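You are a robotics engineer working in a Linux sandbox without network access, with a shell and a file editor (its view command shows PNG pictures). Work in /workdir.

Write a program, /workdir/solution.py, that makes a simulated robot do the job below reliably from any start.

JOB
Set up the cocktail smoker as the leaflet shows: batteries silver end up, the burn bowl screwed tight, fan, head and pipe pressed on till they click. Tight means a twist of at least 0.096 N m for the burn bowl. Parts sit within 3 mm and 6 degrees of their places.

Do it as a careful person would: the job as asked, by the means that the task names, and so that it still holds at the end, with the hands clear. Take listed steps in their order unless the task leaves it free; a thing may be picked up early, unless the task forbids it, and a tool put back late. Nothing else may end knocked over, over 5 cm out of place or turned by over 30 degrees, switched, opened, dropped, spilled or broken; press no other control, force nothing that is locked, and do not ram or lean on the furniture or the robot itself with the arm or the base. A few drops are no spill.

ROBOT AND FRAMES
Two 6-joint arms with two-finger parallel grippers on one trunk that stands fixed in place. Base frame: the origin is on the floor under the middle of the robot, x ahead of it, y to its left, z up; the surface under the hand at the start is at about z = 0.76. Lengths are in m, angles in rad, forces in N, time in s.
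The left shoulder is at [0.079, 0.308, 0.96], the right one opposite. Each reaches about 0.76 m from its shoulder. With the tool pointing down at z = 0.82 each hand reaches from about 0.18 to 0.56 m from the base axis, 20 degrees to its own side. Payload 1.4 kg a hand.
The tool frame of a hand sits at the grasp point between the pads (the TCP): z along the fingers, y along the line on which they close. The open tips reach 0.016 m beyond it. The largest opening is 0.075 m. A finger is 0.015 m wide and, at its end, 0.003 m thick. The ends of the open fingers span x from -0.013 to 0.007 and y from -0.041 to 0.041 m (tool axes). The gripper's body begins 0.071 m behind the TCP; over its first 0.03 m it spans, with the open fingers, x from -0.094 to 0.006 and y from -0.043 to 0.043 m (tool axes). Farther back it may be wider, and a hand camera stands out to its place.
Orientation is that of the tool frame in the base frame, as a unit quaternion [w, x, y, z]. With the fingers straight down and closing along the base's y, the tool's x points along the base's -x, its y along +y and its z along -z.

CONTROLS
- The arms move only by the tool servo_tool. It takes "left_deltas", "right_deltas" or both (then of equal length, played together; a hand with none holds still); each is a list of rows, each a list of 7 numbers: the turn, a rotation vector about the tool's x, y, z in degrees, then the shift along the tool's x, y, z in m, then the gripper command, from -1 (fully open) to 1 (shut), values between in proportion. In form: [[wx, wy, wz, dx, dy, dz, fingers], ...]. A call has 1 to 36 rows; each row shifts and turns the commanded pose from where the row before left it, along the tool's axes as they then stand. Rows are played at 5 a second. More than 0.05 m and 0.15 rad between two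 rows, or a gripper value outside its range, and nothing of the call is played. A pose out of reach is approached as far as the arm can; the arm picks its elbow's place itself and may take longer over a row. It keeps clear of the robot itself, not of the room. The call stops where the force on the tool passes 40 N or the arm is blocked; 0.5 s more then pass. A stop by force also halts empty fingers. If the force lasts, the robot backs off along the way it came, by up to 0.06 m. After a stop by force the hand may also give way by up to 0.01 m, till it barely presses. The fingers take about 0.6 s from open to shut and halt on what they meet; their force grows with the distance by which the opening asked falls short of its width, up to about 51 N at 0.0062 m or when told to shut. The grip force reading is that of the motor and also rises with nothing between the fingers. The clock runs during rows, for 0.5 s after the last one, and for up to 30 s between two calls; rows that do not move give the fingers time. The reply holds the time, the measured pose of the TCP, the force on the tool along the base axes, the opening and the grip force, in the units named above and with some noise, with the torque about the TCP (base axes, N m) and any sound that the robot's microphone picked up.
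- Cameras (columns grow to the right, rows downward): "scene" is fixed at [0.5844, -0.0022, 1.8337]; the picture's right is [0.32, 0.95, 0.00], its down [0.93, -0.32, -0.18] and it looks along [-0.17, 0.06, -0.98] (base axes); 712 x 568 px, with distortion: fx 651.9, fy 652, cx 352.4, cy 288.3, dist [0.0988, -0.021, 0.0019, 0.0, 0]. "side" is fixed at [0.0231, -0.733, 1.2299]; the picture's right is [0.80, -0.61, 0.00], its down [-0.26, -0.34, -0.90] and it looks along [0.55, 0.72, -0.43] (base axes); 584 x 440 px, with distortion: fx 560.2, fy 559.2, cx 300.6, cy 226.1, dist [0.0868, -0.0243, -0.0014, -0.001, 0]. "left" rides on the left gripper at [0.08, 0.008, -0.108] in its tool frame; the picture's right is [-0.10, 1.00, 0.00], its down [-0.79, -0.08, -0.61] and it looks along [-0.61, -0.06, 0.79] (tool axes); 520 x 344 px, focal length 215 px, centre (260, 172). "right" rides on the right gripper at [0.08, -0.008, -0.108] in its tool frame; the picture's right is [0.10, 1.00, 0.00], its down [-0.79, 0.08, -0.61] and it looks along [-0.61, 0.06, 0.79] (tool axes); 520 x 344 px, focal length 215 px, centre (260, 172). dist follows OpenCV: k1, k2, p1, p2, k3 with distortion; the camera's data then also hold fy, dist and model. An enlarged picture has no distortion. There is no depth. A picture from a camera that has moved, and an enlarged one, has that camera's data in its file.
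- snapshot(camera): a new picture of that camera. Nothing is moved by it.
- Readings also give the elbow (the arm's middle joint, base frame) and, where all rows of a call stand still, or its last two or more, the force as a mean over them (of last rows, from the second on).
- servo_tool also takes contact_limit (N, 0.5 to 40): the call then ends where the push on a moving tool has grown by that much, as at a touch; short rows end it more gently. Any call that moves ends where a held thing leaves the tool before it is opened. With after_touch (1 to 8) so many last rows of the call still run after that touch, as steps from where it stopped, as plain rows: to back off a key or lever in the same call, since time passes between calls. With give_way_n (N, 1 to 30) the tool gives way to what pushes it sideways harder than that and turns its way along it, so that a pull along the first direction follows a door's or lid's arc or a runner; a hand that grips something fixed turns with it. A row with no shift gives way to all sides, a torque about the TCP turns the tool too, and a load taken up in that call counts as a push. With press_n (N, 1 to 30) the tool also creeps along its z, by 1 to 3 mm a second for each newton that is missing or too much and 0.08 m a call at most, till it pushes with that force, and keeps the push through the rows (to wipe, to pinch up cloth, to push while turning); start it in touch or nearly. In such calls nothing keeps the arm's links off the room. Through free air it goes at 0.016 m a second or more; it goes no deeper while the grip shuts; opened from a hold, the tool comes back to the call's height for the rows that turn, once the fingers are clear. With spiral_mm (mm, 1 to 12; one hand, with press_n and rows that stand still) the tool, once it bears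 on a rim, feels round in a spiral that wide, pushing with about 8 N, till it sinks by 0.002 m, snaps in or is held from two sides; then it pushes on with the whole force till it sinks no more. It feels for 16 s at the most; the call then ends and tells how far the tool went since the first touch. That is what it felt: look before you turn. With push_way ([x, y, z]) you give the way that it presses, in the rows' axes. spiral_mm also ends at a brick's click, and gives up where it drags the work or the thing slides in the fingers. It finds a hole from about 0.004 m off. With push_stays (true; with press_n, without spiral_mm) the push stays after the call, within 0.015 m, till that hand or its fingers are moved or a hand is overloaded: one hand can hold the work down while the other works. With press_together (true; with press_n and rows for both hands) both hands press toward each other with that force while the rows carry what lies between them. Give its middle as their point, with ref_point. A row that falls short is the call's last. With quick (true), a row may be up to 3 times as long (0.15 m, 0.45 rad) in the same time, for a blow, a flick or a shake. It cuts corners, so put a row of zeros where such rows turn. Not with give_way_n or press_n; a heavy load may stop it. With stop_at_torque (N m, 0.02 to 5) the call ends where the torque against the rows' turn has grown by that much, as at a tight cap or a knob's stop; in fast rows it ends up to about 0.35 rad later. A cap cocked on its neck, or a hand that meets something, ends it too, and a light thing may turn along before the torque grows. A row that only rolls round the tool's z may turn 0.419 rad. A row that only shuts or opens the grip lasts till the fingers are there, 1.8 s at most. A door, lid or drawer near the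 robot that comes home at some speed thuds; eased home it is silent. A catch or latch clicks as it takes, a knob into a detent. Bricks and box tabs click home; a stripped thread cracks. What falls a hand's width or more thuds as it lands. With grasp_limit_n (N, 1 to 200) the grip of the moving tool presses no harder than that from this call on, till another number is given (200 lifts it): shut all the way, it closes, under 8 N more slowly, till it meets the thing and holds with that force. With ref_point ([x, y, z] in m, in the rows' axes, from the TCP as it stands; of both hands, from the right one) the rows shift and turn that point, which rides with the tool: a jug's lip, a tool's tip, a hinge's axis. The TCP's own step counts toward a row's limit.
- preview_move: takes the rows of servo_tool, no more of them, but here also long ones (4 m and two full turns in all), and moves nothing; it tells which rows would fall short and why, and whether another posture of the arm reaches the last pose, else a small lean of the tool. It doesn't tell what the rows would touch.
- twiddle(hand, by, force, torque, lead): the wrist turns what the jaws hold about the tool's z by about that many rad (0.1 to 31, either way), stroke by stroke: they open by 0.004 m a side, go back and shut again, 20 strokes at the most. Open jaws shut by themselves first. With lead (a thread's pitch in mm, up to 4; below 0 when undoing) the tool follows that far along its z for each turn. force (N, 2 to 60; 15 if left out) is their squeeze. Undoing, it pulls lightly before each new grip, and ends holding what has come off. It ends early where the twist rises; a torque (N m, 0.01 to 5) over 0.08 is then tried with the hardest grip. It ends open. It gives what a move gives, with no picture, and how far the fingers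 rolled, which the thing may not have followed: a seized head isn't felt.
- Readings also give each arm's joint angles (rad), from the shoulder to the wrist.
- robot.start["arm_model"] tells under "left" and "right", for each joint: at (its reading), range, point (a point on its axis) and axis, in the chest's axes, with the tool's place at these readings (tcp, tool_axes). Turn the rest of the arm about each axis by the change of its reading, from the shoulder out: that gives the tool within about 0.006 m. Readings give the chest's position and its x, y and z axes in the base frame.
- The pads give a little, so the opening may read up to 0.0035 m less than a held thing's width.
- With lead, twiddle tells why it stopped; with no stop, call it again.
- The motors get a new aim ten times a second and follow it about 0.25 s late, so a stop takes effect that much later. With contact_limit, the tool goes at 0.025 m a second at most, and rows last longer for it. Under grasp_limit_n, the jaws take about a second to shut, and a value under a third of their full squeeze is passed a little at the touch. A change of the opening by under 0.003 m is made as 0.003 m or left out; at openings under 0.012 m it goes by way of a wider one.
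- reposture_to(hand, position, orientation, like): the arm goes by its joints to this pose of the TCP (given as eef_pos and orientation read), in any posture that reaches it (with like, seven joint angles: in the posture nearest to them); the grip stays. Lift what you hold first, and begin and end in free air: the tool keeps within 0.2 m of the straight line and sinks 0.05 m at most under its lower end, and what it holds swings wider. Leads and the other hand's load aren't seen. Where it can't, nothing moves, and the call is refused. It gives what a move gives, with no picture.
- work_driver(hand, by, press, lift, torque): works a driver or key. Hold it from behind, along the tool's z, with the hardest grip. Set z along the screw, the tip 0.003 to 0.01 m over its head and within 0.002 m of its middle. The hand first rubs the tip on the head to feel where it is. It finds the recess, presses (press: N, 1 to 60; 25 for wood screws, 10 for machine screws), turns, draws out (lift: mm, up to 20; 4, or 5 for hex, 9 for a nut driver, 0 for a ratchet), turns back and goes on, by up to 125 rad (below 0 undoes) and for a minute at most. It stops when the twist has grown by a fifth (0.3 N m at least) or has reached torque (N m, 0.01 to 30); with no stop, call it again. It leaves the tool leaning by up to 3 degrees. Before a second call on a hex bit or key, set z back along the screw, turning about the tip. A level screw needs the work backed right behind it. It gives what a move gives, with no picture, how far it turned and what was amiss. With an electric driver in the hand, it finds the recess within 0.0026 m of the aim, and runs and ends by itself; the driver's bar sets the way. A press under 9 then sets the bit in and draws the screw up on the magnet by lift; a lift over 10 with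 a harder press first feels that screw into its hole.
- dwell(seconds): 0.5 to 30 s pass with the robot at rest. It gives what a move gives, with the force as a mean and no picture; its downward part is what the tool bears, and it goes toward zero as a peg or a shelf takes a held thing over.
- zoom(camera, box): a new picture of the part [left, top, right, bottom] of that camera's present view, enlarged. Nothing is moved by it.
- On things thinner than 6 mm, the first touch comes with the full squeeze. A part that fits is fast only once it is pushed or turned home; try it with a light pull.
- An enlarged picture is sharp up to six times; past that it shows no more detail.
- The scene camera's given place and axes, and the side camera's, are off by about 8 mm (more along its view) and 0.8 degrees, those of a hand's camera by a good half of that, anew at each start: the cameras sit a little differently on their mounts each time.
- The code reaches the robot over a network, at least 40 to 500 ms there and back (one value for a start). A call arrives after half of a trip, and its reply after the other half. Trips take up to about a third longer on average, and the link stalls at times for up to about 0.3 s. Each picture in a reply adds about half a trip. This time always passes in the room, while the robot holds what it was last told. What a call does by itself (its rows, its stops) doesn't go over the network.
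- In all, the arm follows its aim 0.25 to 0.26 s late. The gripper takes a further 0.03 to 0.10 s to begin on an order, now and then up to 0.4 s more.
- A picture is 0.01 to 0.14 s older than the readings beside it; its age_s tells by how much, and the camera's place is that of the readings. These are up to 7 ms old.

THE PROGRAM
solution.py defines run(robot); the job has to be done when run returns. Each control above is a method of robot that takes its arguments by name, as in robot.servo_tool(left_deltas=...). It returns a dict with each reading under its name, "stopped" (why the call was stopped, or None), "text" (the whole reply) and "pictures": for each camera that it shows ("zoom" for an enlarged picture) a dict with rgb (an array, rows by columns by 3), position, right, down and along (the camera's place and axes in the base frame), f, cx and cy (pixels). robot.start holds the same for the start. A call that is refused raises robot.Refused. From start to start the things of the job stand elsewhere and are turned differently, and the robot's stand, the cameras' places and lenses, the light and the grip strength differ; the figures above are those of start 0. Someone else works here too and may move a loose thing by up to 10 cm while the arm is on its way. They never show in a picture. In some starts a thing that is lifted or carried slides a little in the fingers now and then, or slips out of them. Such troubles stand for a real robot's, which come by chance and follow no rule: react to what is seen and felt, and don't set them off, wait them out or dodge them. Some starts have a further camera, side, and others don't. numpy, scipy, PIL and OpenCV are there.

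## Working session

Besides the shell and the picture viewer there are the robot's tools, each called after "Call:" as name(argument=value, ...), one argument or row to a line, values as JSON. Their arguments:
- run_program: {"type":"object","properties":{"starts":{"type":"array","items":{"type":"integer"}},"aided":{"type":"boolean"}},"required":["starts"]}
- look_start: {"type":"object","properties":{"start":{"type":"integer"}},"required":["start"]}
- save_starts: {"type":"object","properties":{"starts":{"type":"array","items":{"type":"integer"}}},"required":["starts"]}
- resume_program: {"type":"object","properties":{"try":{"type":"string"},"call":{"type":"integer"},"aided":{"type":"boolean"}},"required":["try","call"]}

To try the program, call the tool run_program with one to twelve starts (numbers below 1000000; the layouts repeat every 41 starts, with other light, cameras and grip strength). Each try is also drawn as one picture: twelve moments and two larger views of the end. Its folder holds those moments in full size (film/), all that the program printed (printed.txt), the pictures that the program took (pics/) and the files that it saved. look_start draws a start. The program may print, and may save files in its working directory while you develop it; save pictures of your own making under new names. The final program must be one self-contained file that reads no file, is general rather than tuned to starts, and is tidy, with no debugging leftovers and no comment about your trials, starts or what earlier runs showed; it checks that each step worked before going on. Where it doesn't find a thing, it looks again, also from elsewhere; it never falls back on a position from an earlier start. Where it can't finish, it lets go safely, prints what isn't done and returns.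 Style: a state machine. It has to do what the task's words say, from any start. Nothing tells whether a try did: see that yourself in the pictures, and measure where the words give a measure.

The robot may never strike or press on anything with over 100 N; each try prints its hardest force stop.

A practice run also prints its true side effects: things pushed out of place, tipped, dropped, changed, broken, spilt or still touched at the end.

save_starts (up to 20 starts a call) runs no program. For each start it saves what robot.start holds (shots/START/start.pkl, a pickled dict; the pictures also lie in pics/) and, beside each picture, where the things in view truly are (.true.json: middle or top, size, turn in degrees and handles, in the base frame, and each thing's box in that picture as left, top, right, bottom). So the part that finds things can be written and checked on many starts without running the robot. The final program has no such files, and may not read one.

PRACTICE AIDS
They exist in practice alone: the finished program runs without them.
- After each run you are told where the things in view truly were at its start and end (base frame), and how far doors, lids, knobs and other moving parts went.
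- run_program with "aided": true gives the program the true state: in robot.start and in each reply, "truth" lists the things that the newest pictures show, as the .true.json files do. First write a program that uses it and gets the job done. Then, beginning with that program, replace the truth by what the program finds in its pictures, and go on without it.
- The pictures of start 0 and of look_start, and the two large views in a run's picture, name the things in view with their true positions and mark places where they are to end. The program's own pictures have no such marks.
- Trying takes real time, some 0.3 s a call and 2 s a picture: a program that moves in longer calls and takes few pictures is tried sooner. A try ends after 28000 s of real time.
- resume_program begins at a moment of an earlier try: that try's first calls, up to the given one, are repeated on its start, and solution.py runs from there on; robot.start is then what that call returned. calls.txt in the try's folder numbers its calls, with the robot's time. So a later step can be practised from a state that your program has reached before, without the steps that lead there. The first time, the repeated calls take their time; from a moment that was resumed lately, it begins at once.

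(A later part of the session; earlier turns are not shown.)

```bash
cd /workdir && sed -n 328,360p src/job.py && cat exp/dev.py && cat tools/ck.sh && cat tmp/p1.py && cat tools/sum.py
```

```text
                return State.FIND
            self.room.park(arm)
        for name in set(self.places) - {"board", "leaflet"}:
            del self.places[name]
        self.sight.calibrate_scene()
        self.calibrated = True
        return State.FIND

    def approach(self):
        """Plans the grips, and finds the part exactly on the way down to it."""
        self.plan = Planner(self.room, self.name, self.goal, self.failed).best()
        P, pick, untouched = self.places[self.name], self.plan.pick, self.name in self.untouched
        if self.plan.cost == np.inf:
            return State.LOST
        self.arm = arm = self.plan.arm
        if gap(self.other.tool, pick)[0] < 0.25:
            self.room.park(self.other)
        arm.opening = min(span(self.name, inv(P) @ pick) + 18, OPEN)
        lies, slack = abs(P[2, 2]) < 0.7, 0.7 if untouched else 4
        starts = [backed(pick, self.rise(pick, P) + up) for up in (0.025, 0.055, 0.085, 0.115)]
        self.room.travel(arm, max(starts, key=lambda T: min(self.showing(T, P), 0.6)))
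        if (self.part.keyed or not untouched) and self.reconsider(slack):
            return State.APPROACH
        for reach in (0.02, 0.005):
            middle, seen = apply(P, self.shape.middle), self.sighted(arm, self.name, [P], reach, slack)
            if seen is None and reach > 0.01 and self.visits[State.LOST]:
                seen = self.sighted(arm, self.name, [P], 2 * reach, slack)
            if seen is None or untouched and abs(apply(seen, self.shape.middle)[2] - middle[2]) > 0.013:
                self.failed.append(pick)
                return State.LOST
            yaw, slide = yaw_of(seen @ inv(P)), apply(seen, self.shape.middle) - middle
            change = moved(turned(UPRIGHT, rz(yaw * (lies or self.part.keyed)), middle), slide)
            self.relocate(change)


import pickle, time, traceback
np.set_printoptions(precision=2, suppress=True, linewidth=200)
LOG = open('log.txt', 'w')
def say(*a,**k):
    print(*a, file=LOG, flush=True,**k)
NAMES={'oak pellet':'pellet','rocks glass':'glass','ice ball':'ice','smoke dome':'dome','fan wheel':'fan','smoker head':'head','burn bowl':'bowl','smoke pipe':'pipe','ice mould':'mould','smoker board':'board'}
def true_poses(truth):
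    out={};nb=0
    for t in truth or []:
        n=NAMES.get(t['name'])
        if t['name']=='battery': n=('first battery','second battery')[nb];nb+=1
        if n is None or 'centre' not in t: continue
        out[n]=pose(rz(np.radians(t['yaw'])),[*t['centre'][:2],t['foot_top_z'][0]])
    return out
def fmt(x): return '[%.1f %.1f %.1f deg | %.1f %.1f %.1f mm]'%(*np.degrees(x[:3]),*(x[3:]*1e3))
def spy(cls,name,after):
    f=getattr(cls,name)
    def g(*a,**k):
        r=f(*a,**k);after(r,*a,**k);return r
    setattr(cls,name,g)
spy(Sight,'fit_board',lambda r,s,arm,reach:(r.support<.6 or VERBOSE or reach>.1) and say('  board',arm.hand,reach,'%.2f'%r.support,r.count,fmt(untwist(inv(s.room.places['board'])@r.pose)),'sd',np.sqrt(np.diag(r.cov)[3:])*1e3))
spy(Sight,'fit_fingers',lambda r,s,arm,v:say('  fingers',arm.hand,'%.2f'%r.support,r.count,fmt(untwist(arm.given_mount@r.pose)),'sd',fmt(np.sqrt(np.diag(r.cov)))))
class Views:
    f=open('views.pkl' if LOG.name!='/dev/null' else LOG.name,'wb')
    def append(s,e): pickle.dump([e],s.f);s.f.flush()
VIEWS=Views()
def keep(tag,views,**k):
    VIEWS.append(dict(tag=tag,views=[dict(rgb=np.uint8(v.rgb.clip(0,255)),f=v.f,cx=v.centre[0]+.5,cy=v.centre[1]+.5,camera=v.camera.copy(),blockers=[(next((n for n,x in SHAPES.items() if x is s),None) or round(2*s.bulk[0][:,1].min()),T) for s,T in v.blockers]) for v in views],**k))
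def save():
    import resource;say('peak MB',resource.getrusage(resource.RUSAGE_SELF).ru_maxrss>>10,'cpu',time.process_time())
VERBOSE=0
J=None
def on_locate(r,s,views,name,T,*a):
    T=T[0]
    keep(name+' '+STATE,views,fits=[(name,r.pose)])
    say('  locate',name,'%.2f'%r.support,r.count,'moved',fmt(untwist(inv(T)@r.pose)),*(('goal',fmt(untwist(inv(J.goal)@r.pose))) if STATE not in('approach','hand_over') else ()),len(views))
spy(Sight,'locate',on_locate)
def on_play(r,a,aims,**k):
    R=a.link.readings
    known=('stops so far','t:','left_','right_','left joints allow','right joints allow','chest','truth')
    extra=[l for l in R['text'].splitlines() if not l.startswith(known)]
    if extra or not r: say('   !!',a.hand,R['stopped'],extra)
    if J and J.todo and J.part.base in J.places:
        print(a.link.robot.calls,STATE,a.hand,len(aims),'part',fmt(untwist(inv(J.goal)@a.tool@a.hold)) if a.load else '','lag',((np.array(aims[-1])+a.offsets-a.joints)*1e3).round(),'way',a.way.astype(int),'sag',(a.sag*1e3).round(),'F',a.read('force'),'M',a.read('moment'),'w %.1f'%a.width,file=TRACE,flush=True)
    if STATE in LOUD and J and a is J.arm:
        P=inv(J.goal)@a.tool@a.hold
        say('    play',fmt(untwist(P)),'F',np.array(R.get(a.hand+'_mean force',a.read('force'))),'M',a.read('moment'),'w %.1f'%a.width)
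LOUD=('insert','press','screw');TRACE=open('log.txt'.replace('log','trace'),'w') if LOG.name!='/dev/null' else LOG
spy(Arm,'play',on_play)
spy(Arm,'settle',lambda r,a,T,point=np.zeros(3),within=0:say('  settle',r,(apply(a.tool,point)-apply(T,point))*1e3))
spy(Arm,'grip',lambda r,a,*x:say('  grip',x,'%.1f'%a.width,a.read('grip_force')))
def ht(T): return '-' if T is None else '(%.0f %.0f)'%(np.degrees(np.arctan2(T[1,2],T[0,2])),np.degrees(np.arccos(-T[2,2])))
def on_plan(p,*a): say('  plan',p.arm and (p.arm.hand,'%.1f'%p.cost,ht(p.pick),ht(p.put)),p.taker and ('relay',p.grip[:3,3]*1e3,ht(p.meeting@p.grip)))
spy(Planner,'best',on_plan)
spy(Sight,'spot',lambda r,s,view,shape,search:say('  spot',search[:4],'%.2f'%r.support,r.count,r.pose[:3,3]*1e3,'%.0f'%np.degrees(yaw_of(r.pose))))
spy(Sight,'overview',lambda r,s,eye,n:(setattr(r,'blockers',list(s.room.bodies().values())),keep('overview '+eye.name,[r],fits=[],places=dict(s.room.places))))
spy(Sight,'register',lambda r,s,v:say('  register',r,fmt(untwist(inv(s.scene.mount)@v.camera))))
spy(Job,'set_board',lambda r,j,B:say('  set board',B[:3,3]*1e3,'%.1f'%np.degrees(yaw_of(B))))
def only(j):
    if ONLY:
        keepers=[n for n in PARTS if n in ONLY or n not in j.untouched]
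        for n in list(PARTS):
            if n not in keepers: del PARTS[n]
        j.todo=[n for n in ONLY]
spy(Job,'calibrate',lambda r,j:only(j))
STATE=''
def wrap_state(n):
    f=getattr(Job,n)
    def g(j):
        global STATE,J
        STATE,J=n,j
        if n in CKPT: checkpoint(j,n)
        if time.time()-T0>5000 and n=='find': raise RuntimeError('too long')
        if n!='choose': say('==',n,j.todo[:1],'t',j.link.readings['t'],'real %.0f'%(time.time()-T0),'call',j.link.robot.calls)
        return f(j)
    setattr(Job,n,g)
for st in State:
    if hasattr(Job,st.name.lower()): wrap_state(st.name.lower())
T0=time.time()
_run=run
CKPT=('approach','press','carry','hand_over','find','poke','lost','finish','check','put_down')
RESUME=None;ONLY=None
class Proxy:
    def __init__(s,robot): s.robot,s.start,s.calls,s.Refused=robot,robot.start,0,robot.Refused
    def __getattr__(s,n):
        def f(**k):
            s.calls+=1
            return getattr(s.robot,n)(**k)
        return f
def plain(x,j):
    if isinstance(x,Counter): return ('@cnt',{k.name:v for k,v in x.items()})
    if isinstance(x,Arm): return ('@arm',x.hand)
    if isinstance(x,tuple) and hasattr(x,'_fields'): return ('@nt',type(x).__name__,[plain(v,j) for v in x])
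    return x
def unplain(x,j):
    if isinstance(x,tuple) and len(x) and isinstance(x[0],str):
        if x[0]=='@cnt': return Counter({State[k]:v for k,v in x[1].items()})
        if x[0]=='@arm': return j.arms[x[1]]
        if x[0]=='@nt': return globals()[x[1]](*[unplain(v,j) for v in x[2]])
    return x
def checkpoint(j,n):
    start={k:v for k,v in j.link.robot.start.items() if k!='pictures'}
    start['pictures']={c:{k:(v.shape if k=='rgb' else v) for k,v in p.items()} for c,p in j.link.robot.start['pictures'].items()}
    pickle.dump(dict(state=n,heard=j.link.heard,calls=j.link.robot.calls,start=start,readings={k:v for k,v in j.link.readings.items() if k!='pictures'},
      arms={h:{k:v for k,v in a.__dict__.items() if k!='link'} for h,a in j.arms.items()},places=j.places,scene=j.sight.scene.mount,
      job={k:plain(v,j) for k,v in j.__dict__.items() if k not in('link','arms','room','sight','places')}),open('ck_%d.pkl'%j.link.robot.calls,'wb'))
def resumed(robot):
    import base64,zlib
    c=pickle.loads(zlib.decompress(base64.b64decode(RESUME)))
    for p in c['start']['pictures'].values(): p['rgb']=np.zeros(p['rgb'],np.uint8)
    robot.start,robot.calls=c['start'],c['calls']
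    j=Job(robot);j.link.readings=c['readings']
    for h,a in j.arms.items(): a.__dict__.update(c['arms'][h])
    j.places.update(c['places']);j.sight.scene.mount=c['scene']
    if 'head' not in c['job']['todo'] and 'head' not in c['job']['untouched']: j.sight.landmark=HEADED_BOARD
    for a in j.arms.values(): a.bare=getattr(a,'bare',a.sag);a.aimed=c['arms'][a.hand].get('aimed',ik(a.hand,a.command))
    j.__dict__.update({k:unplain(v,j) for k,v in c['job'].items() if k!='clicked'});j.link.heard=c.get('heard','')
    Sight.unchanged=lambda *a:False
    return j,State[c['state'].upper()]
def main(robot):
    if RESUME:
        j,state=resumed(robot)
        only(j)
        for n in list(PARTS):
            if n not in j.todo and n in j.untouched: del PARTS[n]
        j.visits[state]-=1;j.run(state)
    else:
        j=Job(robot)
        j.run()
def run(robot):
    try: main(Proxy(robot))
    except Exception: say(traceback.format_exc());raise
    finally:
        save()
        if J and 'board' in J.places: say('end',*(n+fmt(untwist(inv(J.places['board'])@T)) for n,T in J.places.items() if n in PARTS and n not in J.todo),'board',J.places.get('board',np.eye(4))[:3,3]*1e3,sep='\n  ')
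#!/bin/bash
# tools/ck.sh RUN CALL [extra files]: dev build that resumes from a checkpoint
cd /workdir; r=$1; c=$2; shift 2
python -c "
import base64,zlib
print('RESUME=%r'%base64.b64encode(zlib.compress(open('runs/$r/ck_$c.pkl','rb').read())).decode())" > tmp/ck.py
tools/mk.sh exp/dev.py tmp/ck.py "$@"
import glob,re,numpy as np
for d in sorted(glob.glob('runs/0[345][0-9]_start*')):
    if d<'runs/037': continue
    try: s=open(d+'/log.txt').read()
    except: continue
    m=re.findall(r"== check \['pipe'\].*?locate pipe (\S+).*?goal \[(.*?) deg \| (.*?) mm",s,re.S)
    n=re.findall(r"== check \['dome'\].*?locate dome (\S+).*?goal \[(.*?) deg \| (.*?) mm",s,re.S)
    h=re.findall(r"== check \['head'\].*?locate head (\S+).*?goal \[(.*?) deg \| (.*?) mm",s,re.S)
    if not m or not n or not h: continue
    p=re.findall(r"== press \['pipe'\](.*?)==",s,re.S)
    pl=re.findall(r"play \[(\S+) (\S+) (\S+) deg \| (\S+) (\S+) (\S+) mm\].*?M \[(\S+),",p[-1])
    print(d[5:],'dome',n[-1][0],'(%s)'%n[-1][2],'head yaw',h[-1][1].split()[2],'pipe',m[-1][0],'[%s|%s]'%m[-1][1:],len(p),'z',[x[5] for x in pl[:3]],'M',[x[6] for x in pl[:3]])
# one line per part: states and key numbers.  python tools/sum.py RUN...
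import sys,re,glob
for r in sys.argv[1:]:
    d=glob.glob(f'/workdir/runs/{r}*')[0];print('#',d.split('/')[-1]);part=None;out=[];st='';n=0;last=''
    def flush():
        if out: print(' ',part,' '.join(out))
        out.clear()
    for l in open(d+'/log.txt'):
        m=re.match(r"== (\w+) \[(.*)\] t ([\d.]+) real (\d+) call (\d+)",l)
        if m:
            if st=='align' and last: out.append('x%d %s'%(n,last))
            st=m[1];n=0;last=''
            if m[2]!=part: flush();part=m[2];out.append('t%.0f'%float(m[3]))
            if st=='screw' and out[-1].strip('s')=='': out[-1]+='s'
            else: out.append({'screw':'s','grasp':'g','carry':'c','insert':'i','release':'r','press':'p','approach':'a@'+m[5],'tighten':'T'}.get(st,st if st in('align','check','thread','calibrate','hand_over') else st.upper()+'@'+m[5]))
        elif l.startswith('  locate'):
            m=re.search(r' ([\d.]+) (\d+) moved \[(.*?) deg \| (.*?) mm\](?: goal \[(.*?) deg \| (.*?) mm\])? (\d)',l);n+=1
            last='%s/%s(%s)'%(m[1],m[7],m[6] or m[4])
            big=max(abs(float(v)) for v in m[3].split()[:2])>3 or max(abs(float(v)) for v in m[4].split())>4
            if st=='align' and big: out.append('MOVED[%s|%s]'%(m[3],m[4]))
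            if st in('approach','hand_over'): out.append(m[1])
            elif st!='align': out.append(last)
        elif l.startswith('  plan'): out.append(re.sub(r"[',]|array|None|\s+$",'',l[7:]))
        elif '!!' in l and 'torque grew' not in l: out.append('!'+l.split(None,2)[2].replace('None','').strip()[:60])
        elif l.startswith('  board'): out.append('B:'+'/'.join(l.split()[1:4]))
        elif 'DROP' in l: out.append('DROP')
        elif 'settle False' in l: out.append('unsettled')
        elif 'Traceback' in l: out.append('CRASH')
    flush()
```

```bash
cd /workdir && awk '/== carry \[.pipe.\]/{f=1} f' runs/052_start140/log.txt | cut -c1-190 | head -70
```

```text
== carry ['pipe'] t 1430.9 real 3045 call 770
== align ['pipe'] t 1439.6 real 3057 call 772
  set board [547.45  30.73 762.56] -90.6
  locate pipe 0.75 228 moved [-1.1 -0.2 0.7 deg | -2.2 -4.9 -3.4 mm] goal [-2.1 -0.1 0.6 deg | -6.0 -4.9 34.4 mm] 2
  settle True [-0.31 -0.19 -0.99]
  locate pipe 0.75 227 moved [0.1 0.2 0.4 deg | -3.0 1.5 -0.4 mm] goal [-0.0 0.4 0.1 deg | -2.8 1.2 23.2 mm] 2
  settle True [0.38 0.16 0.32]
  locate pipe 0.75 230 moved [-0.0 0.1 0.0 deg | 0.3 -0.1 0.6 mm] goal [-0.1 0.2 -0.0 deg | 0.1 0.3 25.4 mm] 2
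== insert ['pipe'] t 1467.3 real 3108 call 796
    play [0.0 0.4 -0.1 deg | 0.0 -0.8 10.2 mm] F [0.23 0.4  2.21] M [0.03, 0.02, 0.01] w 9.0
    play [0.8 0.3 0.2 deg | -1.9 2.5 9.7 mm] F [-1.1  0.7  1.6] M [0.09, 0.13, -0.08] w 9.0
== press ['pipe'] t 1475.7 real 3119 call 798
    play [0.7 0.2 -0.7 deg | 2.7 1.7 7.1 mm] F [-0.75  0.73  5.29] M [0.28, 0.04, -0.04] w 9.0
    play [0.5 0.9 -2.4 deg | 5.7 2.7 2.8 mm] F [0.31 1.49 8.33] M [0.48, 0.0, -0.12] w 9.0
    play [-0.1 -1.0 -1.1 deg | 5.9 0.5 -5.0 mm] F [-1.2   5.   11.64] M [-0.08, 0.08, -0.16] w 8.7
    play [-0.2 -1.3 -1.1 deg | 6.8 -0.1 -7.0 mm] F [-1.51  6.58 15.45] M [-0.11, 0.04, -0.15] w 8.7
   !! left None ['heard: snap']
    play [-0.5 -1.9 -0.3 deg | 6.3 -2.2 -10.6 mm] F [-4.1   9.52 19.42] M [-0.33, -0.01, -0.13] w 9.0
    play [0.6 -1.7 1.2 deg | -1.0 2.8 -2.5 mm] F [-2.8  1.6  0.6] M [-0.31, -0.08, -0.01] w 9.0
    play [0.7 -2.1 1.6 deg | -2.1 3.4 -1.5 mm] F [-0.5 -0.2 -2.6] M [-0.03, -0.09, 0.06] w 9.0
== release ['pipe'] t 1490.4 real 3178 call 805
  grip (17.9, 200) 18.0 0.0
== check ['pipe'] t 1494.2 real 3184 call 807
  grip (75.0,) 75.0 0.0
  locate pipe 0.68 263 moved [-0.0 0.5 3.6 deg | -1.4 -2.9 0.9 mm] goal [-0.0 0.5 3.6 deg | -1.4 -2.9 0.9 mm] 2
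== finish [] t 1496.1 real 3198 call 816
peak MB 263 cpu 195.278731664
end
  first battery[0.0 0.0 0.0 deg | 62.6 10.2 43.7 mm]
  second battery[0.0 0.0 0.0 deg | 62.6 -10.2 43.7 mm]
  fan[0.0 0.0 0.0 deg | 94.0 0.0 82.0 mm]
  head[0.0 0.0 0.0 deg | 82.0 0.0 73.7 mm]
  bowl[0.0 0.0 0.0 deg | 100.0 0.0 103.0 mm]
  pellet[0.0 0.0 0.0 deg | 100.0 0.0 115.0 mm]
  glass[0.0 0.0 0.0 deg | -62.0 0.0 18.6 mm]
  ice[0.0 0.0 0.0 deg | -62.0 0.0 28.1 mm]
  dome[0.0 0.0 0.0 deg | -62.0 0.0 18.6 mm]
  pipe[0.0 0.0 0.0 deg | -2.7 0.0 103.5 mm]
  board
  [547.45  30.73 760.  ]
```

```bash
cd /workdir && awk '/== carry \[.pipe.\]/{f=1} f' runs/052_start138/log.txt | cut -c1-190 | head -50; echo; awk '/== insert \[.pipe.\]/{f=1} f' runs/052_start137/log.txt | cut -c1-190 | head -30
```

```text
== carry ['pipe'] t 1006.2 real 2200 call 666
== align ['pipe'] t 1014.5 real 2223 call 668
  set board [518.64   3.88 759.57] -94.9
  locate pipe 0.80 215 moved [-0.3 1.1 0.3 deg | -0.1 -2.0 1.6 mm] goal [-1.4 1.3 -0.1 deg | -1.2 -1.6 36.8 mm] 2
  settle True [-0.9   0.78 -1.25]
  locate pipe 0.78 222 moved [-0.2 0.2 -0.0 deg | -0.5 0.1 -0.1 mm] goal [-0.3 0.3 0.1 deg | -1.2 -0.9 23.1 mm] 2
  settle True [-0.02  0.21  0.09]
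  locate pipe 0.79 220 moved [0.1 -0.1 0.0 deg | 0.0 0.1 -0.1 mm] goal [-0.1 0.1 0.0 deg | -0.2 0.1 24.5 mm] 2
== insert ['pipe'] t 1041.7 real 2298 call 695
    play [0.1 0.2 0.1 deg | 0.8 1.0 13.9 mm] F [-0.92 -0.68  1.97] M [0.09, 0.02, 0.11] w 9.0
  locate pipe 0.78 180 moved [0.1 0.1 0.1 deg | -0.3 0.2 0.5 mm] goal [0.3 0.3 0.1 deg | 0.5 1.2 14.4 mm] 2
    play [2.0 -0.3 0.8 deg | 1.4 6.4 14.0 mm] F [-0.1  0.1  4.7] M [0.0, 0.14, -0.04] w 9.0
== press ['pipe'] t 1048.5 real 2324 call 705
    play [2.1 -0.7 0.3 deg | 5.5 5.8 10.8 mm] F [-1.35  1.4   6.56] M [-0.02, 0.12, 0.0] w 9.0
    play [1.9 -0.8 -0.0 deg | 6.8 4.9 9.1 mm] F [-1.85  3.83 10.05] M [-0.11, 0.13, -0.08] w 9.0
    play [1.7 -1.5 -0.2 deg | 7.6 5.8 7.2 mm] F [-0.32  4.62 14.45] M [-0.08, 0.16, 0.04] w 9.0
    play [1.6 -1.8 -0.2 deg | 8.3 6.3 5.0 mm] F [-0.68  6.78 16.52] M [-0.13, 0.1, 0.09] w 9.0
    play [1.5 -2.1 -0.2 deg | 8.7 6.8 2.8 mm] F [ 0.54  8.76 20.79] M [-0.12, 0.15, -0.02] w 9.0
    play [0.7 -2.2 -0.9 deg | 10.4 5.1 -6.1 mm] F [-0.11 10.62 21.97] M [-0.15, -0.12, -0.08] w 9.0
    play [0.0 -1.8 -0.9 deg | 9.5 2.8 -11.5 mm] F [ 0.32 11.18 25.69] M [-0.1, -0.18, -0.04] w 9.0
   !! left stopped in row 6 (left hand): the arm was blocked; the commanded pose is now the measured one ['stopped in row 6 (left hand): the arm was blocked; the commanded pose is now the me
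    play [4.0 -1.1 0.4 deg | 6.4 12.5 5.3 mm] F [-0.69 12.59 29.25] M [-0.05, -0.19, 0.01] w 9.0
    play [1.0 -2.2 -0.5 deg | 5.9 8.4 4.3 mm] F [-3.5  2.9  3.2] M [-0.14, -0.14, -0.03] w 9.0
    play [-0.4 -2.8 -1.1 deg | 6.6 7.6 5.5 mm] F [-0.1  1.8 -1.5] M [-0.03, -0.09, 0.0] w 9.0
    play [-2.6 -1.2 -1.7 deg | 5.1 -1.4 16.9 mm] F [ 0.7 -0.5 -0.8] M [-0.08, 0.02, 0.02] w 9.0
== align ['pipe'] t 1070.3 real 2429 call 716
  set board [516.56   0.77 760.29] -95.3
  locate pipe 0.72 212 moved [-3.6 3.6 4.5 deg | -4.4 -7.9 1.6 mm] goal [-6.2 2.6 3.2 deg | -2.8 -7.4 18.8 mm] 2
  settle False [-6.27 -1.78 -8.43]
  locate pipe 0.76 206 moved [-0.9 -0.2 -0.5 deg | 0.3 -1.6 -0.6 mm] goal [-4.2 -0.2 -2.2 deg | 2.7 -7.0 24.5 mm] 2
  settle False [-6.75 -2.16 -6.64]
  locate pipe 0.75 206 moved [-0.1 0.4 -0.0 deg | 1.7 -1.0 -0.0 mm] goal [-3.4 0.3 -1.9 deg | 4.4 -7.8 24.9 mm] 2
  settle False [-6.26 -0.33 -7.69]
  locate pipe 0.77 205 moved [-0.5 -0.1 0.1 deg | -1.5 0.3 -0.2 mm] goal [-3.7 -0.2 -1.8 deg | 1.8 -6.1 25.2 mm] 2
  settle False [-7.37 -2.59 -8.05]
  locate pipe 0.76 204 moved [0.4 0.5 -0.2 deg | 1.5 -0.8 0.3 mm] goal [-2.9 0.5 -1.7 deg | -0.1 -5.0 23.5 mm] 2
  settle False [-6.17 -0.43 -9.2 ]
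== insert ['pipe'] t 1130.2 real 2656 call 766
    play [-3.5 0.0 -1.9 deg | 1.2 -8.0 14.8 mm] F [-1.08  1.64  0.18] M [0.03, -0.07, 0.0] w 9.0
  locate pipe 0.75 190 moved [0.2 -0.5 0.4 deg | -2.2 1.4 1.5 mm] goal [-3.3 -0.4 -1.5 deg | -0.9 -6.4 16.2 mm] 2
    play [-6.3 0.2 -3.4 deg | 1.5 -13.2 17.5 mm] F [-1.2  1.  -1.3] M [-0.04, 0.0, -0.03] w 9.0
== align ['pipe'] t 1135.9 real 2681 call 776
  set board [518.05   1.86 760.07] -95.1
  locate pipe 0.78 202 moved [-0.1 -0.0 0.5 deg | -1.6 1.5 0.3 mm] goal [-6.4 0.2 -3.1 deg | 1.2 -12.9 17.7 mm] 2
  settle False [-5.45 -1.43 -7.44]
  locate pipe 0.77 207 moved [-0.7 -0.0 -0.1 deg | -0.2 -0.8 -0.3 mm] goal [-4.1 0.2 -1.9 deg | 2.7 -8.9 22.3 mm] 2
  settle False [-7.07 -0.9  -8.52]
  locate pipe 0.77 207 moved [-0.3 -0.2 -0.2 deg | 0.8 -0.7 0.0 mm] goal [-3.7 -0.0 -2.1 deg | 3.8 -8.5 23.9 mm] 2
  settle False [-6.19 -1.09 -7.01]
  locate pipe 0.78 192 moved [-0.1 -0.5 0.0 deg | -0.3 0.1 0.2 mm] goal [-3.4 -0.5 -1.8 deg | 2.5 -7.2 24.5 mm] 2

== insert ['pipe'] t 1153.8 real 2417 call 676
    play [0.4 0.2 -0.2 deg | 0.1 1.7 13.3 mm] F [-0.38 -1.02  4.3 ] M [0.05, 0.13, -0.02] w 8.8
  locate pipe 0.75 220 moved [-1.3 0.5 0.6 deg | -1.3 -1.3 0.9 mm] goal [-0.8 0.7 0.4 deg | -1.2 0.4 14.3 mm] 2
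    play [1.3 0.0 -0.1 deg | 0.6 4.5 13.2 mm] F [-1.1 -1.3  3.7] M [0.08, 0.17, -0.06] w 8.8
== press ['pipe'] t 1165.7 real 2458 call 686
    play [-0.0 -0.5 -0.4 deg | 4.8 0.1 -0.6 mm] F [-1.16  0.8   5.86] M [-0.09, 0.11, -0.09] w 8.8
    play [-0.2 -1.0 -0.5 deg | 6.5 -0.4 -2.6 mm] F [-1.94  3.4   9.04] M [-0.12, 0.08, 0.0] w 8.8
    play [-0.2 -1.2 -0.6 deg | 8.1 -0.3 -4.3 mm] F [-1.61  4.55 13.06] M [-0.14, 0.03, -0.07] w 8.8
    play [-0.4 -1.3 -0.8 deg | 9.1 -1.6 -5.8 mm] F [-1.69  5.79 15.52] M [-0.11, -0.02, -0.01] w 8.8
    play [-0.5 -1.5 -0.9 deg | 10.2 -2.5 -7.4 mm] F [-2.02  8.04 20.23] M [-0.18, 0.0, -0.13] w 8.8
    play [-1.1 -1.3 -0.9 deg | 9.1 -4.2 -13.1 mm] F [-2.97  9.41 22.8 ] M [-0.19, -0.08, -0.08] w 8.8
    play [-1.8 -1.1 -1.0 deg | 8.8 -6.4 -19.1 mm] F [-2.56 10.37 25.1 ] M [-0.16, -0.23, -0.01] w 8.8
   !! left stopped in row 6 (left hand): the arm was blocked; the commanded pose is now the measured one ['stopped in row 6 (left hand): the arm was blocked; the commanded pose is now the me
    play [2.0 -0.3 1.0 deg | 2.9 2.5 -1.4 mm] F [-3.6  13.5  28.67] M [-0.02, -0.1, 0.11] w 8.8
   !! left None ['heard: snap']
    play [-1.4 -0.8 -0.4 deg | 1.2 -0.2 -2.5 mm] F [-2.9  1.3  4.5] M [-0.07, -0.01, 0.04] w 8.8
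    play [-3.4 -1.3 -1.2 deg | 3.6 -3.7 -1.1 mm] F [-2.5  3.7 -0.8] M [0.0, -0.11, 0.04] w 8.8
== release ['pipe'] t 1187.1 real 2554 call 696
  grip (17.9, 200) 17.8 0.2
== check ['pipe'] t 1190.7 real 2568 call 698
  grip (75.0,) 75.1 0.0
  locate pipe 0.64 251 moved [0.3 -2.2 -0.8 deg | 1.3 0.6 -1.6 mm] goal [0.3 -2.2 -0.8 deg | 1.3 0.6 -1.6 mm] 2
== finish [] t 1192.5 real 2582 call 707
peak MB 199 cpu 161.373647936
end
  first battery[0.0 0.0 0.0 deg | 62.6 10.2 43.7 mm]
  second battery[0.0 0.0 0.0 deg | 62.6 -10.2 43.7 mm]
  fan[0.0 0.0 0.0 deg | 94.0 0.0 82.0 mm]
  head[0.0 0.0 0.0 deg | 82.0 0.0 73.7 mm]
  bowl[0.0 0.0 0.0 deg | 100.0 0.0 103.0 mm]
```

```bash
cd /workdir && python tmp/p1.py | cut -c1-200
```

```text
037_start13 dome 0.66 (0.3 -0.6 -0.9) head yaw 1.5 pipe 0.78 [0.3 0.2 1.0|-0.3 -0.0 0.2] 1 z ['0.1', '-0.9', '-2.4'] M ['-0.15', '-0.15', '-0.21']
037_start17 dome 0.71 (-0.4 -0.7 -0.7) head yaw 1.0 pipe 0.73 [-0.7 -0.7 -0.9|-0.2 1.3 -1.0] 1 z ['-1.5', '-3.4', '-5.2'] M ['-0.08', '-0.04', '-0.07']
037_start41 dome 0.75 (-0.4 -0.8 -0.3) head yaw 1.1 pipe 0.75 [-0.1 0.2 0.8|-0.5 -0.7 -0.5] 1 z ['0.1', '-1.7', '-3.7'] M ['-0.05', '-0.03', '-0.03']
037_start42 dome 0.73 (1.5 -2.2 0.2) head yaw 1.0 pipe 0.78 [0.3 -0.5 0.1|-0.3 1.2 -0.3] 1 z ['-0.4', '-1.6', '-3.5'] M ['-0.05', '-0.12', '-0.18']
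038_start18 dome 0.68 (0.1 -0.7 -0.5) head yaw 1.8 pipe 0.73 [-0.9 0.0 0.0|-0.2 -0.8 -0.2] 1 z ['-0.1', '-2.3', '-4.2'] M ['-0.02', '-0.07', '-0.03']
038_start43 dome 0.73 (-0.7 -1.3 -0.0) head yaw 0.8 pipe 0.73 [0.9 0.1 0.2|-0.5 1.0 -0.3] 1 z ['-0.2', '-1.7', '-3.5'] M ['-0.12', '-0.07', '-0.14']
038_start44 dome 0.72 (-1.1 -0.3 -0.0) head yaw 0.9 pipe 0.73 [0.4 0.2 0.2|-0.5 0.5 -0.5] 1 z ['-2.9', '-4.8', '-6.8'] M ['-0.07', '0.02', '-0.08']
038_start47 dome 0.67 (0.2 -0.9 -0.1) head yaw 1.0 pipe 0.78 [-0.5 -1.8 -1.5|0.6 1.5 -2.0] 1 z ['-1.0', '-2.4', '-3.8'] M ['-0.08', '-0.1', '-0.11']
038_start50 dome 0.73 (-1.0 0.2 0.0) head yaw 0.2 pipe 0.76 [1.0 -0.1 0.9|-0.5 0.0 0.2] 1 z ['0.3', '-1.3', '-2.4'] M ['-0.04', '-0.13', '-0.15']
039_start45 dome 0.67 (-0.0 -1.0 -0.3) head yaw 0.0 pipe 0.78 [1.2 -0.3 -0.1|-0.5 1.3 -0.1] 1 z ['1.0', '-0.2', '-2.2'] M ['-0.12', '-0.13', '-0.04']
039_start48 dome 0.71 (-1.0 0.5 -0.2) head yaw 0.4 pipe 0.82 [0.2 -0.4 -0.0|-0.8 0.1 -0.6] 1 z ['-1.0', '-2.2', '-2.8'] M ['-0.05', '-0.12', '-0.09']
039_start49 dome 0.70 (-1.2 0.3 0.0) head yaw 1.7 pipe 0.76 [1.6 -0.1 -0.8|-0.7 2.2 -0.3] 1 z ['0.2', '-0.7', '-2.3'] M ['-0.02', '-0.05', '-0.06']
039_start51 dome 0.64 (-0.4 -1.4 0.9) head yaw 1.6 pipe 0.77 [1.2 -0.6 -0.2|-0.4 1.5 -0.2] 1 z ['-0.1', '-0.8', '-1.8'] M ['-0.03', '-0.01', '-0.14']
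039_start52 dome 0.72 (-0.6 -0.5 -0.6) head yaw 0.3 pipe 0.80 [0.2 0.4 0.8|-1.5 -0.3 0.8] 1 z ['-1.1', '-2.6', '-3.8'] M ['-0.13', '-0.13', '-0.14']
039_start53 dome 0.69 (-1.3 -1.1 -0.2) head yaw 1.2 pipe 0.74 [0.2 -0.2 1.3|-0.7 -0.3 -0.1] 1 z ['-0.9', '-2.3', '-4.0'] M ['-0.18', '-0.18', '-0.2']
039_start54 dome 0.70 (-1.3 -1.4 0.2) head yaw 0.6 pipe 0.77 [0.8 0.1 1.3|-0.4 -0.2 0.4] 1 z ['0.4', '-0.8', '-1.7'] M ['-0.09', '-0.13', '-0.15']
039_start55 dome 0.70 (-1.0 -0.8 -0.5) head yaw 0.4 pipe 0.79 [1.4 -0.3 -0.5|-1.4 0.7 -0.3] 1 z ['-0.5', '-2.6', '-4.3'] M ['-0.11', '-0.17', '-0.16']
039_start56 dome 0.74 (0.3 -0.7 0.2) head yaw 0.8 pipe 0.83 [0.1 -0.1 0.2|-1.4 0.0 0.0] 1 z ['0.1', '-1.5', '-3.3'] M ['-0.05', '-0.01', '-0.09']
039_start57 dome 0.65 (-1.5 -0.6 1.2) head yaw 1.1 pipe 0.79 [0.1 -0.8 -0.4|-0.0 1.2 -1.5] 1 z ['-1.0', '-2.3', '-3.6'] M ['-0.07', '-0.05', '-0.14']
039_start59 dome 0.71 (-0.6 -0.3 -0.3) head yaw 0.5 pipe 0.79 [0.9 -0.3 -0.0|-0.2 0.9 -0.0] 1 z ['0.5', '-0.8', '-2.4'] M ['-0.04', '-0.06', '0.0']
042_start51 dome 0.73 (-0.8 -0.6 0.1) head yaw 0.4 pipe 0.76 [1.1 -0.5 -0.2|-0.3 1.3 -0.2] 1 z ['0.8', '-0.9', '-2.1'] M ['0.04', '-0.01', '-0.11']
042_start58 dome 0.70 (0.5 -1.5 -0.3) head yaw 0.8 pipe 0.75 [-0.3 0.1 1.0|-0.9 -0.7 0.0] 1 z ['-1.3', '-2.7', '-4.5'] M ['-0.04', '-0.08', '-0.09']
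042_start60 dome 0.69 (-0.4 -0.3 0.3) head yaw 1.2 pipe 0.76 [0.5 -0.0 0.1|-0.5 1.0 0.2] 1 z ['-0.6', '-2.2', '-3.2'] M ['-0.02', '-0.12', '-0.1']
042_start82 dome 0.72 (-1.0 -0.7 -0.1) head yaw 0.3 pipe 0.79 [0.1 -1.5 -2.2|0.4 2.9 -1.4] 1 z ['-1.0', '-3.1', '-4.9'] M ['-0.03', '-0.11', '-0.12']
042_start83 dome 0.72 (0.1 -1.5 0.3) head yaw 1.2 pipe 0.75 [1.0 0.6 0.1|-0.9 1.0 0.5] 1 z ['0.2', '-1.6', '-2.7'] M ['-0.02', '-0.04', '-0.08']
042_start84 dome 0.65 (-0.5 0.1 -0.1) head yaw 1.3 pipe 0.75 [0.3 -0.2 0.2|-0.3 0.1 -0.5] 1 z ['-0.7', '-2.0', '-4.0'] M ['-0.07', '-0.02', '-0.05']
042_start85 dome 0.72 (0.5 -2.1 0.0) head yaw 1.1 pipe 0.78 [0.4 0.3 1.1|-1.6 -0.6 0.5] 1 z ['-1.2', '-3.7', '-5.8'] M ['-0.07', '-0.11', '-0.05']
042_start86 dome 0.71 (-0.8 -1.4 0.1) head yaw 0.0 pipe 0.74 [0.5 0.0 1.3|-0.5 -0.1 0.1] 1 z ['-1.0', '-2.5', '-3.8'] M ['-0.1', '-0.07', '-0.15']
042_start87 dome 0.66 (0.7 0.0 -0.6) head yaw 0.4 pipe 0.74 [1.0 -0.1 0.4|-0.1 0.3 -0.5] 1 z ['-1.5', '-3.8', '-5.1'] M ['-0.06', '-0.09', '-0.16']
042_start88 dome 0.74 (0.7 -2.0 0.3) head yaw 1.0 pipe 0.77 [0.5 0.2 -0.3|-1.5 0.8 -0.8] 1 z ['-0.2', '-2.0', '-3.6'] M ['-0.04', '-0.02', '-0.07']
042_start89 dome 0.67 (-0.5 -1.9 1.2) head yaw 0.9 pipe 0.77 [-0.4 -0.1 0.8|-0.6 -0.6 -0.5] 1 z ['-0.5', '-1.9', '-2.8'] M ['-0.07', '-0.12', '-0.16']
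043_start100 dome 0.71 (-0.5 -1.2 -0.3) head yaw 0.6 pipe 0.73 [1.0 -0.1 0.1|-0.5 1.1 -0.4] 1 z ['-1.2', '-2.8', '-3.8'] M ['-0.13', '-0.18', '-0.11']
043_start101 dome 0.72 (0.3 -1.2 0.1) head yaw 0.2 pipe 0.76 [1.0 -0.0 0.6|-0.2 0.7 0.3] 1 z ['-1.2', '-2.5', '-3.7'] M ['-0.08', '-0.13', '-0.15']
043_start90 dome 0.74 (-1.8 -0.9 0.1) head yaw 0.5 pipe 0.74 [1.2 -0.3 0.2|-0.7 1.4 -0.6] 1 z ['-0.7', '-2.3', '-3.9'] M ['-0.03', '-0.08', '-0.13']
043_start91 dome 0.70 (-0.4 0.8 0.6) head yaw 0.0 pipe 0.75 [1.1 -0.5 0.1|-0.4 0.9 -0.1] 1 z ['0.6', '-0.8', '-2.1'] M ['-0.07', '-0.09', '-0.06']
043_start92 dome 0.68 (0.1 -2.2 0.9) head yaw 0.9 pipe 0.77 [1.8 -0.4 0.3|-0.3 1.3 0.3] 1 z ['0.6', '-0.5', '-1.7'] M ['-0.05', '-0.17', '-0.14']
043_start93 dome 0.71 (-0.7 -0.5 -0.3) head yaw 0.2 pipe 0.78 [0.5 -0.2 1.1|-0.0 0.9 -0.0] 1 z ['-1.4', '-3.0', '-4.4'] M ['-0.07', '-0.12', '-0.19']
043_start94 dome 0.64 (0.4 -0.3 0.8) head yaw 1.2 pipe 0.72 [0.7 -0.1 0.2|-0.3 0.6 0.0] 1 z ['0.3', '-1.2', '-2.4'] M ['-0.07', '-0.08', '-0.13']
043_start95 dome 0.73 (-0.6 -1.0 -0.4) head yaw 0.8 pipe 0.74 [0.5 -0.6 0.6|-0.2 0.2 -0.3] 1 z ['0.0', '-1.2', '-2.2'] M ['-0.1', '-0.17', '-0.19']
043_start96 dome 0.74 (-0.6 0.6 -0.4) head yaw 0.9 pipe 0.75 [0.4 0.6 -0.3|-1.7 1.2 0.7] 1 z ['-0.3', '-1.9', '-3.9'] M ['-0.09', '-0.09', '-0.12']
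043_start97 dome 0.65 (-1.9 2.7 1.1) head yaw 1.4 pipe 0.80 [-0.4 0.3 0.2|-0.7 0.0 0.2] 1 z ['-0.7', '-2.5', '-4.1'] M ['-0.01', '-0.09', '-0.14']
043_start98 dome 0.71 (-0.8 -1.3 0.7) head yaw 1.1 pipe 0.78 [-0.4 0.0 0.0|-1.6 0.5 0.8] 1 z ['-0.5', '-2.1', '-3.4'] M ['-0.06', '-0.13', '-0.15']
043_start99 dome 0.70 (-0.7 -1.0 -0.5) head yaw 1.2 pipe 0.81 [-0.5 0.1 0.9|-0.6 -0.7 -0.3] 1 z ['-0.9', '-2.9', '-5.4'] M ['-0.03', '-0.03', '-0.06']
045_start64 dome 0.69 (0.6 -1.6 1.1) head yaw 0.6 pipe 0.37 [-3.1 -0.5 5.0|3.1 -8.8 -10.0] 4 z ['-7.3', '-13.7', '-15.8'] M ['0.02', '0.21', '0.17']
049_start103 dome 0.76 (0.2 -0.5 -0.3) head yaw 0.8 pipe 0.73 [0.7 0.1 0.8|-0.4 0.6 0.1] 1 z ['-0.2', '-2.2', '-3.4'] M ['-0.1', '-0.1', '-0.16']
049_start104 dome 0.69 (0.6 -1.7 0.3) head yaw 1.5 pipe 0.76 [-0.6 -1.8 -1.7|1.1 1.7 -1.9] 1 z ['-1.0', '-2.8', '-4.8'] M ['-0.04', '-0.03', '-0.08']
049_start105 dome 0.74 (-0.3 -1.5 0.7) head yaw 1.2 pipe 0.76 [-0.5 0.2 0.5|-0.7 -0.1 -0.2] 1 z ['-0.9', '-2.6', '-4.5'] M ['-0.05', '-0.11', '-0.1']
049_start106 dome 0.68 (-1.1 -0.7 -0.2) head yaw 0.0 pipe 0.73 [-0.1 -0.2 0.8|-0.4 -0.2 -0.1] 2 z ['-0.4', '-2.2', '-4.3'] M ['-0.06', '-0.16', '-0.19']
049_start107 dome 0.70 (-0.5 -1.1 -0.1) head yaw 0.9 pipe 0.74 [0.6 -0.1 0.9|-0.6 0.4 -0.1] 1 z ['-1.2', '-2.9', '-5.4'] M ['-0.05', '-0.08', '-0.14']
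049_start65 dome 0.70 (1.6 -1.3 -0.1) head yaw 0.5 pipe 0.77 [0.6 0.7 0.1|-1.8 0.4 0.6] 1 z ['10.5', '-3.2', '0.7'] M ['-0.1', '-0.06', '-0.15']
049_start66 dome 0.73 (1.1 -2.1 0.2) head yaw -0.1 pipe 0.77 [0.7 0.0 0.9|-0.3 0.7 0.3] 1 z ['-1.3', '0.8', '2.0'] M ['-0.1', '-0.12', '0.08']
049_start67 dome 0.70 (-0.4 -1.3 0.3) head yaw 1.2 pipe 0.74 [0.5 0.2 0.9|-0.4 0.7 0.2] 1 z ['-0.8', '-3.1', '-4.4'] M ['-0.07', '-0.14', '-0.15']
049_start68 dome 0.67 (-0.4 -1.4 -0.5) head yaw 1.2 pipe 0.76 [-0.1 -0.2 0.5|-0.6 1.0 -0.1] 1 z ['-0.5', '-2.5', '-3.9'] M ['-0.09', '-0.07', '-0.14']
049_start69 dome 0.68 (-0.2 -0.5 0.3) head yaw 1.5 pipe 0.80 [0.4 -0.6 -0.8|-0.6 2.2 -0.4] 1 z ['-0.4', '-2.2', '-3.8'] M ['-0.06', '-0.07', '-0.06']
049_start70 dome 0.73 (-0.9 -1.4 -0.0) head yaw 0.9 pipe 0.79 [-0.8 0.4 1.3|-1.1 -1.0 0.1] 1 z ['-0.4', '-1.8', '-2.8'] M ['-0.08', '-0.17', '-0.19']
051_start123 dome 0.66 (1.6 -0.9 0.3) head yaw 0.1 pipe 0.77 [-0.0 0.3 0.3|-1.4 0.1 0.1] 1 z ['-1.0', '-2.9', '-4.4'] M ['-0.02', '-0.04', '-0.11']
051_start124 dome 0.67 (0.7 -0.1 -0.7) head yaw 1.2 pipe 0.74 [-0.2 -0.0 0.9|-0.4 0.3 0.0] 1 z ['-0.3', '-1.7', '-4.1'] M ['-0.07', '-0.09', '-0.1']
051_start125 dome 0.74 (-0.2 -1.1 -0.2) head yaw 0.3 pipe 0.76 [0.8 -0.2 0.5|0.0 0.3 -0.2] 1 z ['0.8', '-0.8', '-2.5'] M ['-0.01', '-0.1', '-0.05']
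051_start126 dome 0.68 (0.3 -1.8 -0.2) head yaw -0.5 pipe 0.71 [-1.2 0.3 -0.1|-0.5 -1.4 -0.5] 1 z ['0.3', '-1.1', '-2.9'] M ['-0.02', '-0.04', '-0.06']
051_start128 dome 0.71 (-0.3 -1.4 -0.5) head yaw 0.9 pipe 0.74 [0.7 -0.1 0.2|-0.3 0.1 -0.8] 1 z ['-0.4', '-2.0', '-4.1'] M ['-0.01', '-0.09', '-0.1']
051_start130 dome 0.77 (-0.4 -1.5 0.2) head yaw 0.1 pipe 0.72 [-0.1 0.6 1.2|-1.1 -0.8 0.1] 1 z ['-0.6', '-2.1', '-2.6'] M ['-0.14', '-0.16', '-0.21']
051_start133 dome 0.64 (-0.9 -0.3 -1.6) head yaw 1.0 pipe 0.77 [2.0 -0.3 0.2|-0.3 1.7 0.2] 1 z ['0.5', '-0.5', '-2.1'] M ['-0.16', '-0.1', '-0.1']
051_start134 dome 0.70 (-0.6 -1.2 -0.1) head yaw 1.4 pipe 0.70 [1.5 0.5 0.1|-0.8 1.2 0.1] 1 z ['-0.1', '-1.4', '-2.8'] M ['-0.05', '-0.09', '-0.04']
052_start127 dome 0.72 (-0.4 -1.7 0.3) head yaw 0.7 pipe 0.80 [0.8 -0.2 0.7|-0.5 0.2 0.0] 1 z ['0.2', '-1.0', '-2.9'] M ['-0.1', '-0.14', '-0.09']
052_start129 dome 0.73 (-0.7 -1.4 0.1) head yaw 0.2 pipe 0.78 [0.3 0.5 0.2|-1.3 0.2 -0.6] 1 z ['-0.2', '-1.5', '-2.9'] M ['-0.04', '-0.11', '-0.08']
052_start131 dome 0.70 (-2.0 1.8 0.5) head yaw 2.1 pipe 0.75 [1.2 0.0 0.3|-0.6 1.1 -0.5] 1 z ['0.2', '-0.8', '-2.0'] M ['-0.15', '-0.09', '-0.07']
052_start132 dome 0.67 (-0.2 -1.0 -0.5) head yaw 0.3 pipe 0.79 [-0.0 -0.1 1.0|-1.3 -0.5 0.3] 1 z ['-1.7', '-3.0', '-4.8'] M ['-0.01', '-0.13', '-0.16']
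052_start135 dome 0.71 (-0.4 -0.6 0.8) head yaw 0.7 pipe 0.74 [0.9 -0.5 0.1|-0.5 1.0 -0.3] 1 z ['0.1', '-1.5', '-2.5'] M ['-0.11', '-0.13', '-0.18']
052_start136 dome 0.69 (0.1 -1.4 -0.0) head yaw 0.6 pipe 0.80 [-0.0 -0.2 0.3|-1.1 -0.0 -0.3] 1 z ['-0.0', '-1.1', '-1.9'] M ['0.01', '-0.07', '-0.03']
052_start137 dome 0.70 (1.5 -2.7 0.3) head yaw 0.4 pipe 0.64 [0.3 -2.2 -0.8|1.3 0.6 -1.6] 1 z ['-0.6', '-2.6', '-4.3'] M ['-0.09', '-0.12', '-0.14']
052_start138 dome 0.67 (1.8 -1.7 1.0) head yaw 0.2 pipe 0.73 [0.0 -0.0 1.2|-0.7 -0.7 -0.2] 2 z ['-0.8', '-2.0', '-3.7'] M ['-0.02', '-0.07', '-0.08']
052_start139 dome 0.68 (-1.3 0.0 0.8) head yaw 1.5 pipe 0.81 [-0.2 0.1 0.3|-0.9 -0.0 -0.6] 1 z ['-0.9', '-2.6', '-4.0'] M ['-0.05', '-0.09', '-0.09']
052_start140 dome 0.57 (-2.4 -0.3 -1.2) head yaw 1.2 pipe 0.68 [-0.0 0.5 3.6|-1.4 -2.9 0.9] 1 z ['7.1', '2.8', '-5.0'] M ['0.28', '0.48', '-0.08']
052_start141 dome 0.74 (-0.8 -1.1 0.4) head yaw 1.4 pipe 0.81 [0.9 -0.5 0.0|-0.2 0.9 -0.2] 1 z ['0.1', '-1.3', '-2.5'] M ['-0.01', '-0.03', '-0.05']
052_start142 dome 0.65 (0.9 -1.8 0.4) head yaw 0.3 pipe 0.79 [0.4 0.4 0.8|-1.3 -0.5 0.5] 1 z ['0.3', '-1.2', '-2.6'] M ['-0.07', '-0.06', '-0.15']
```

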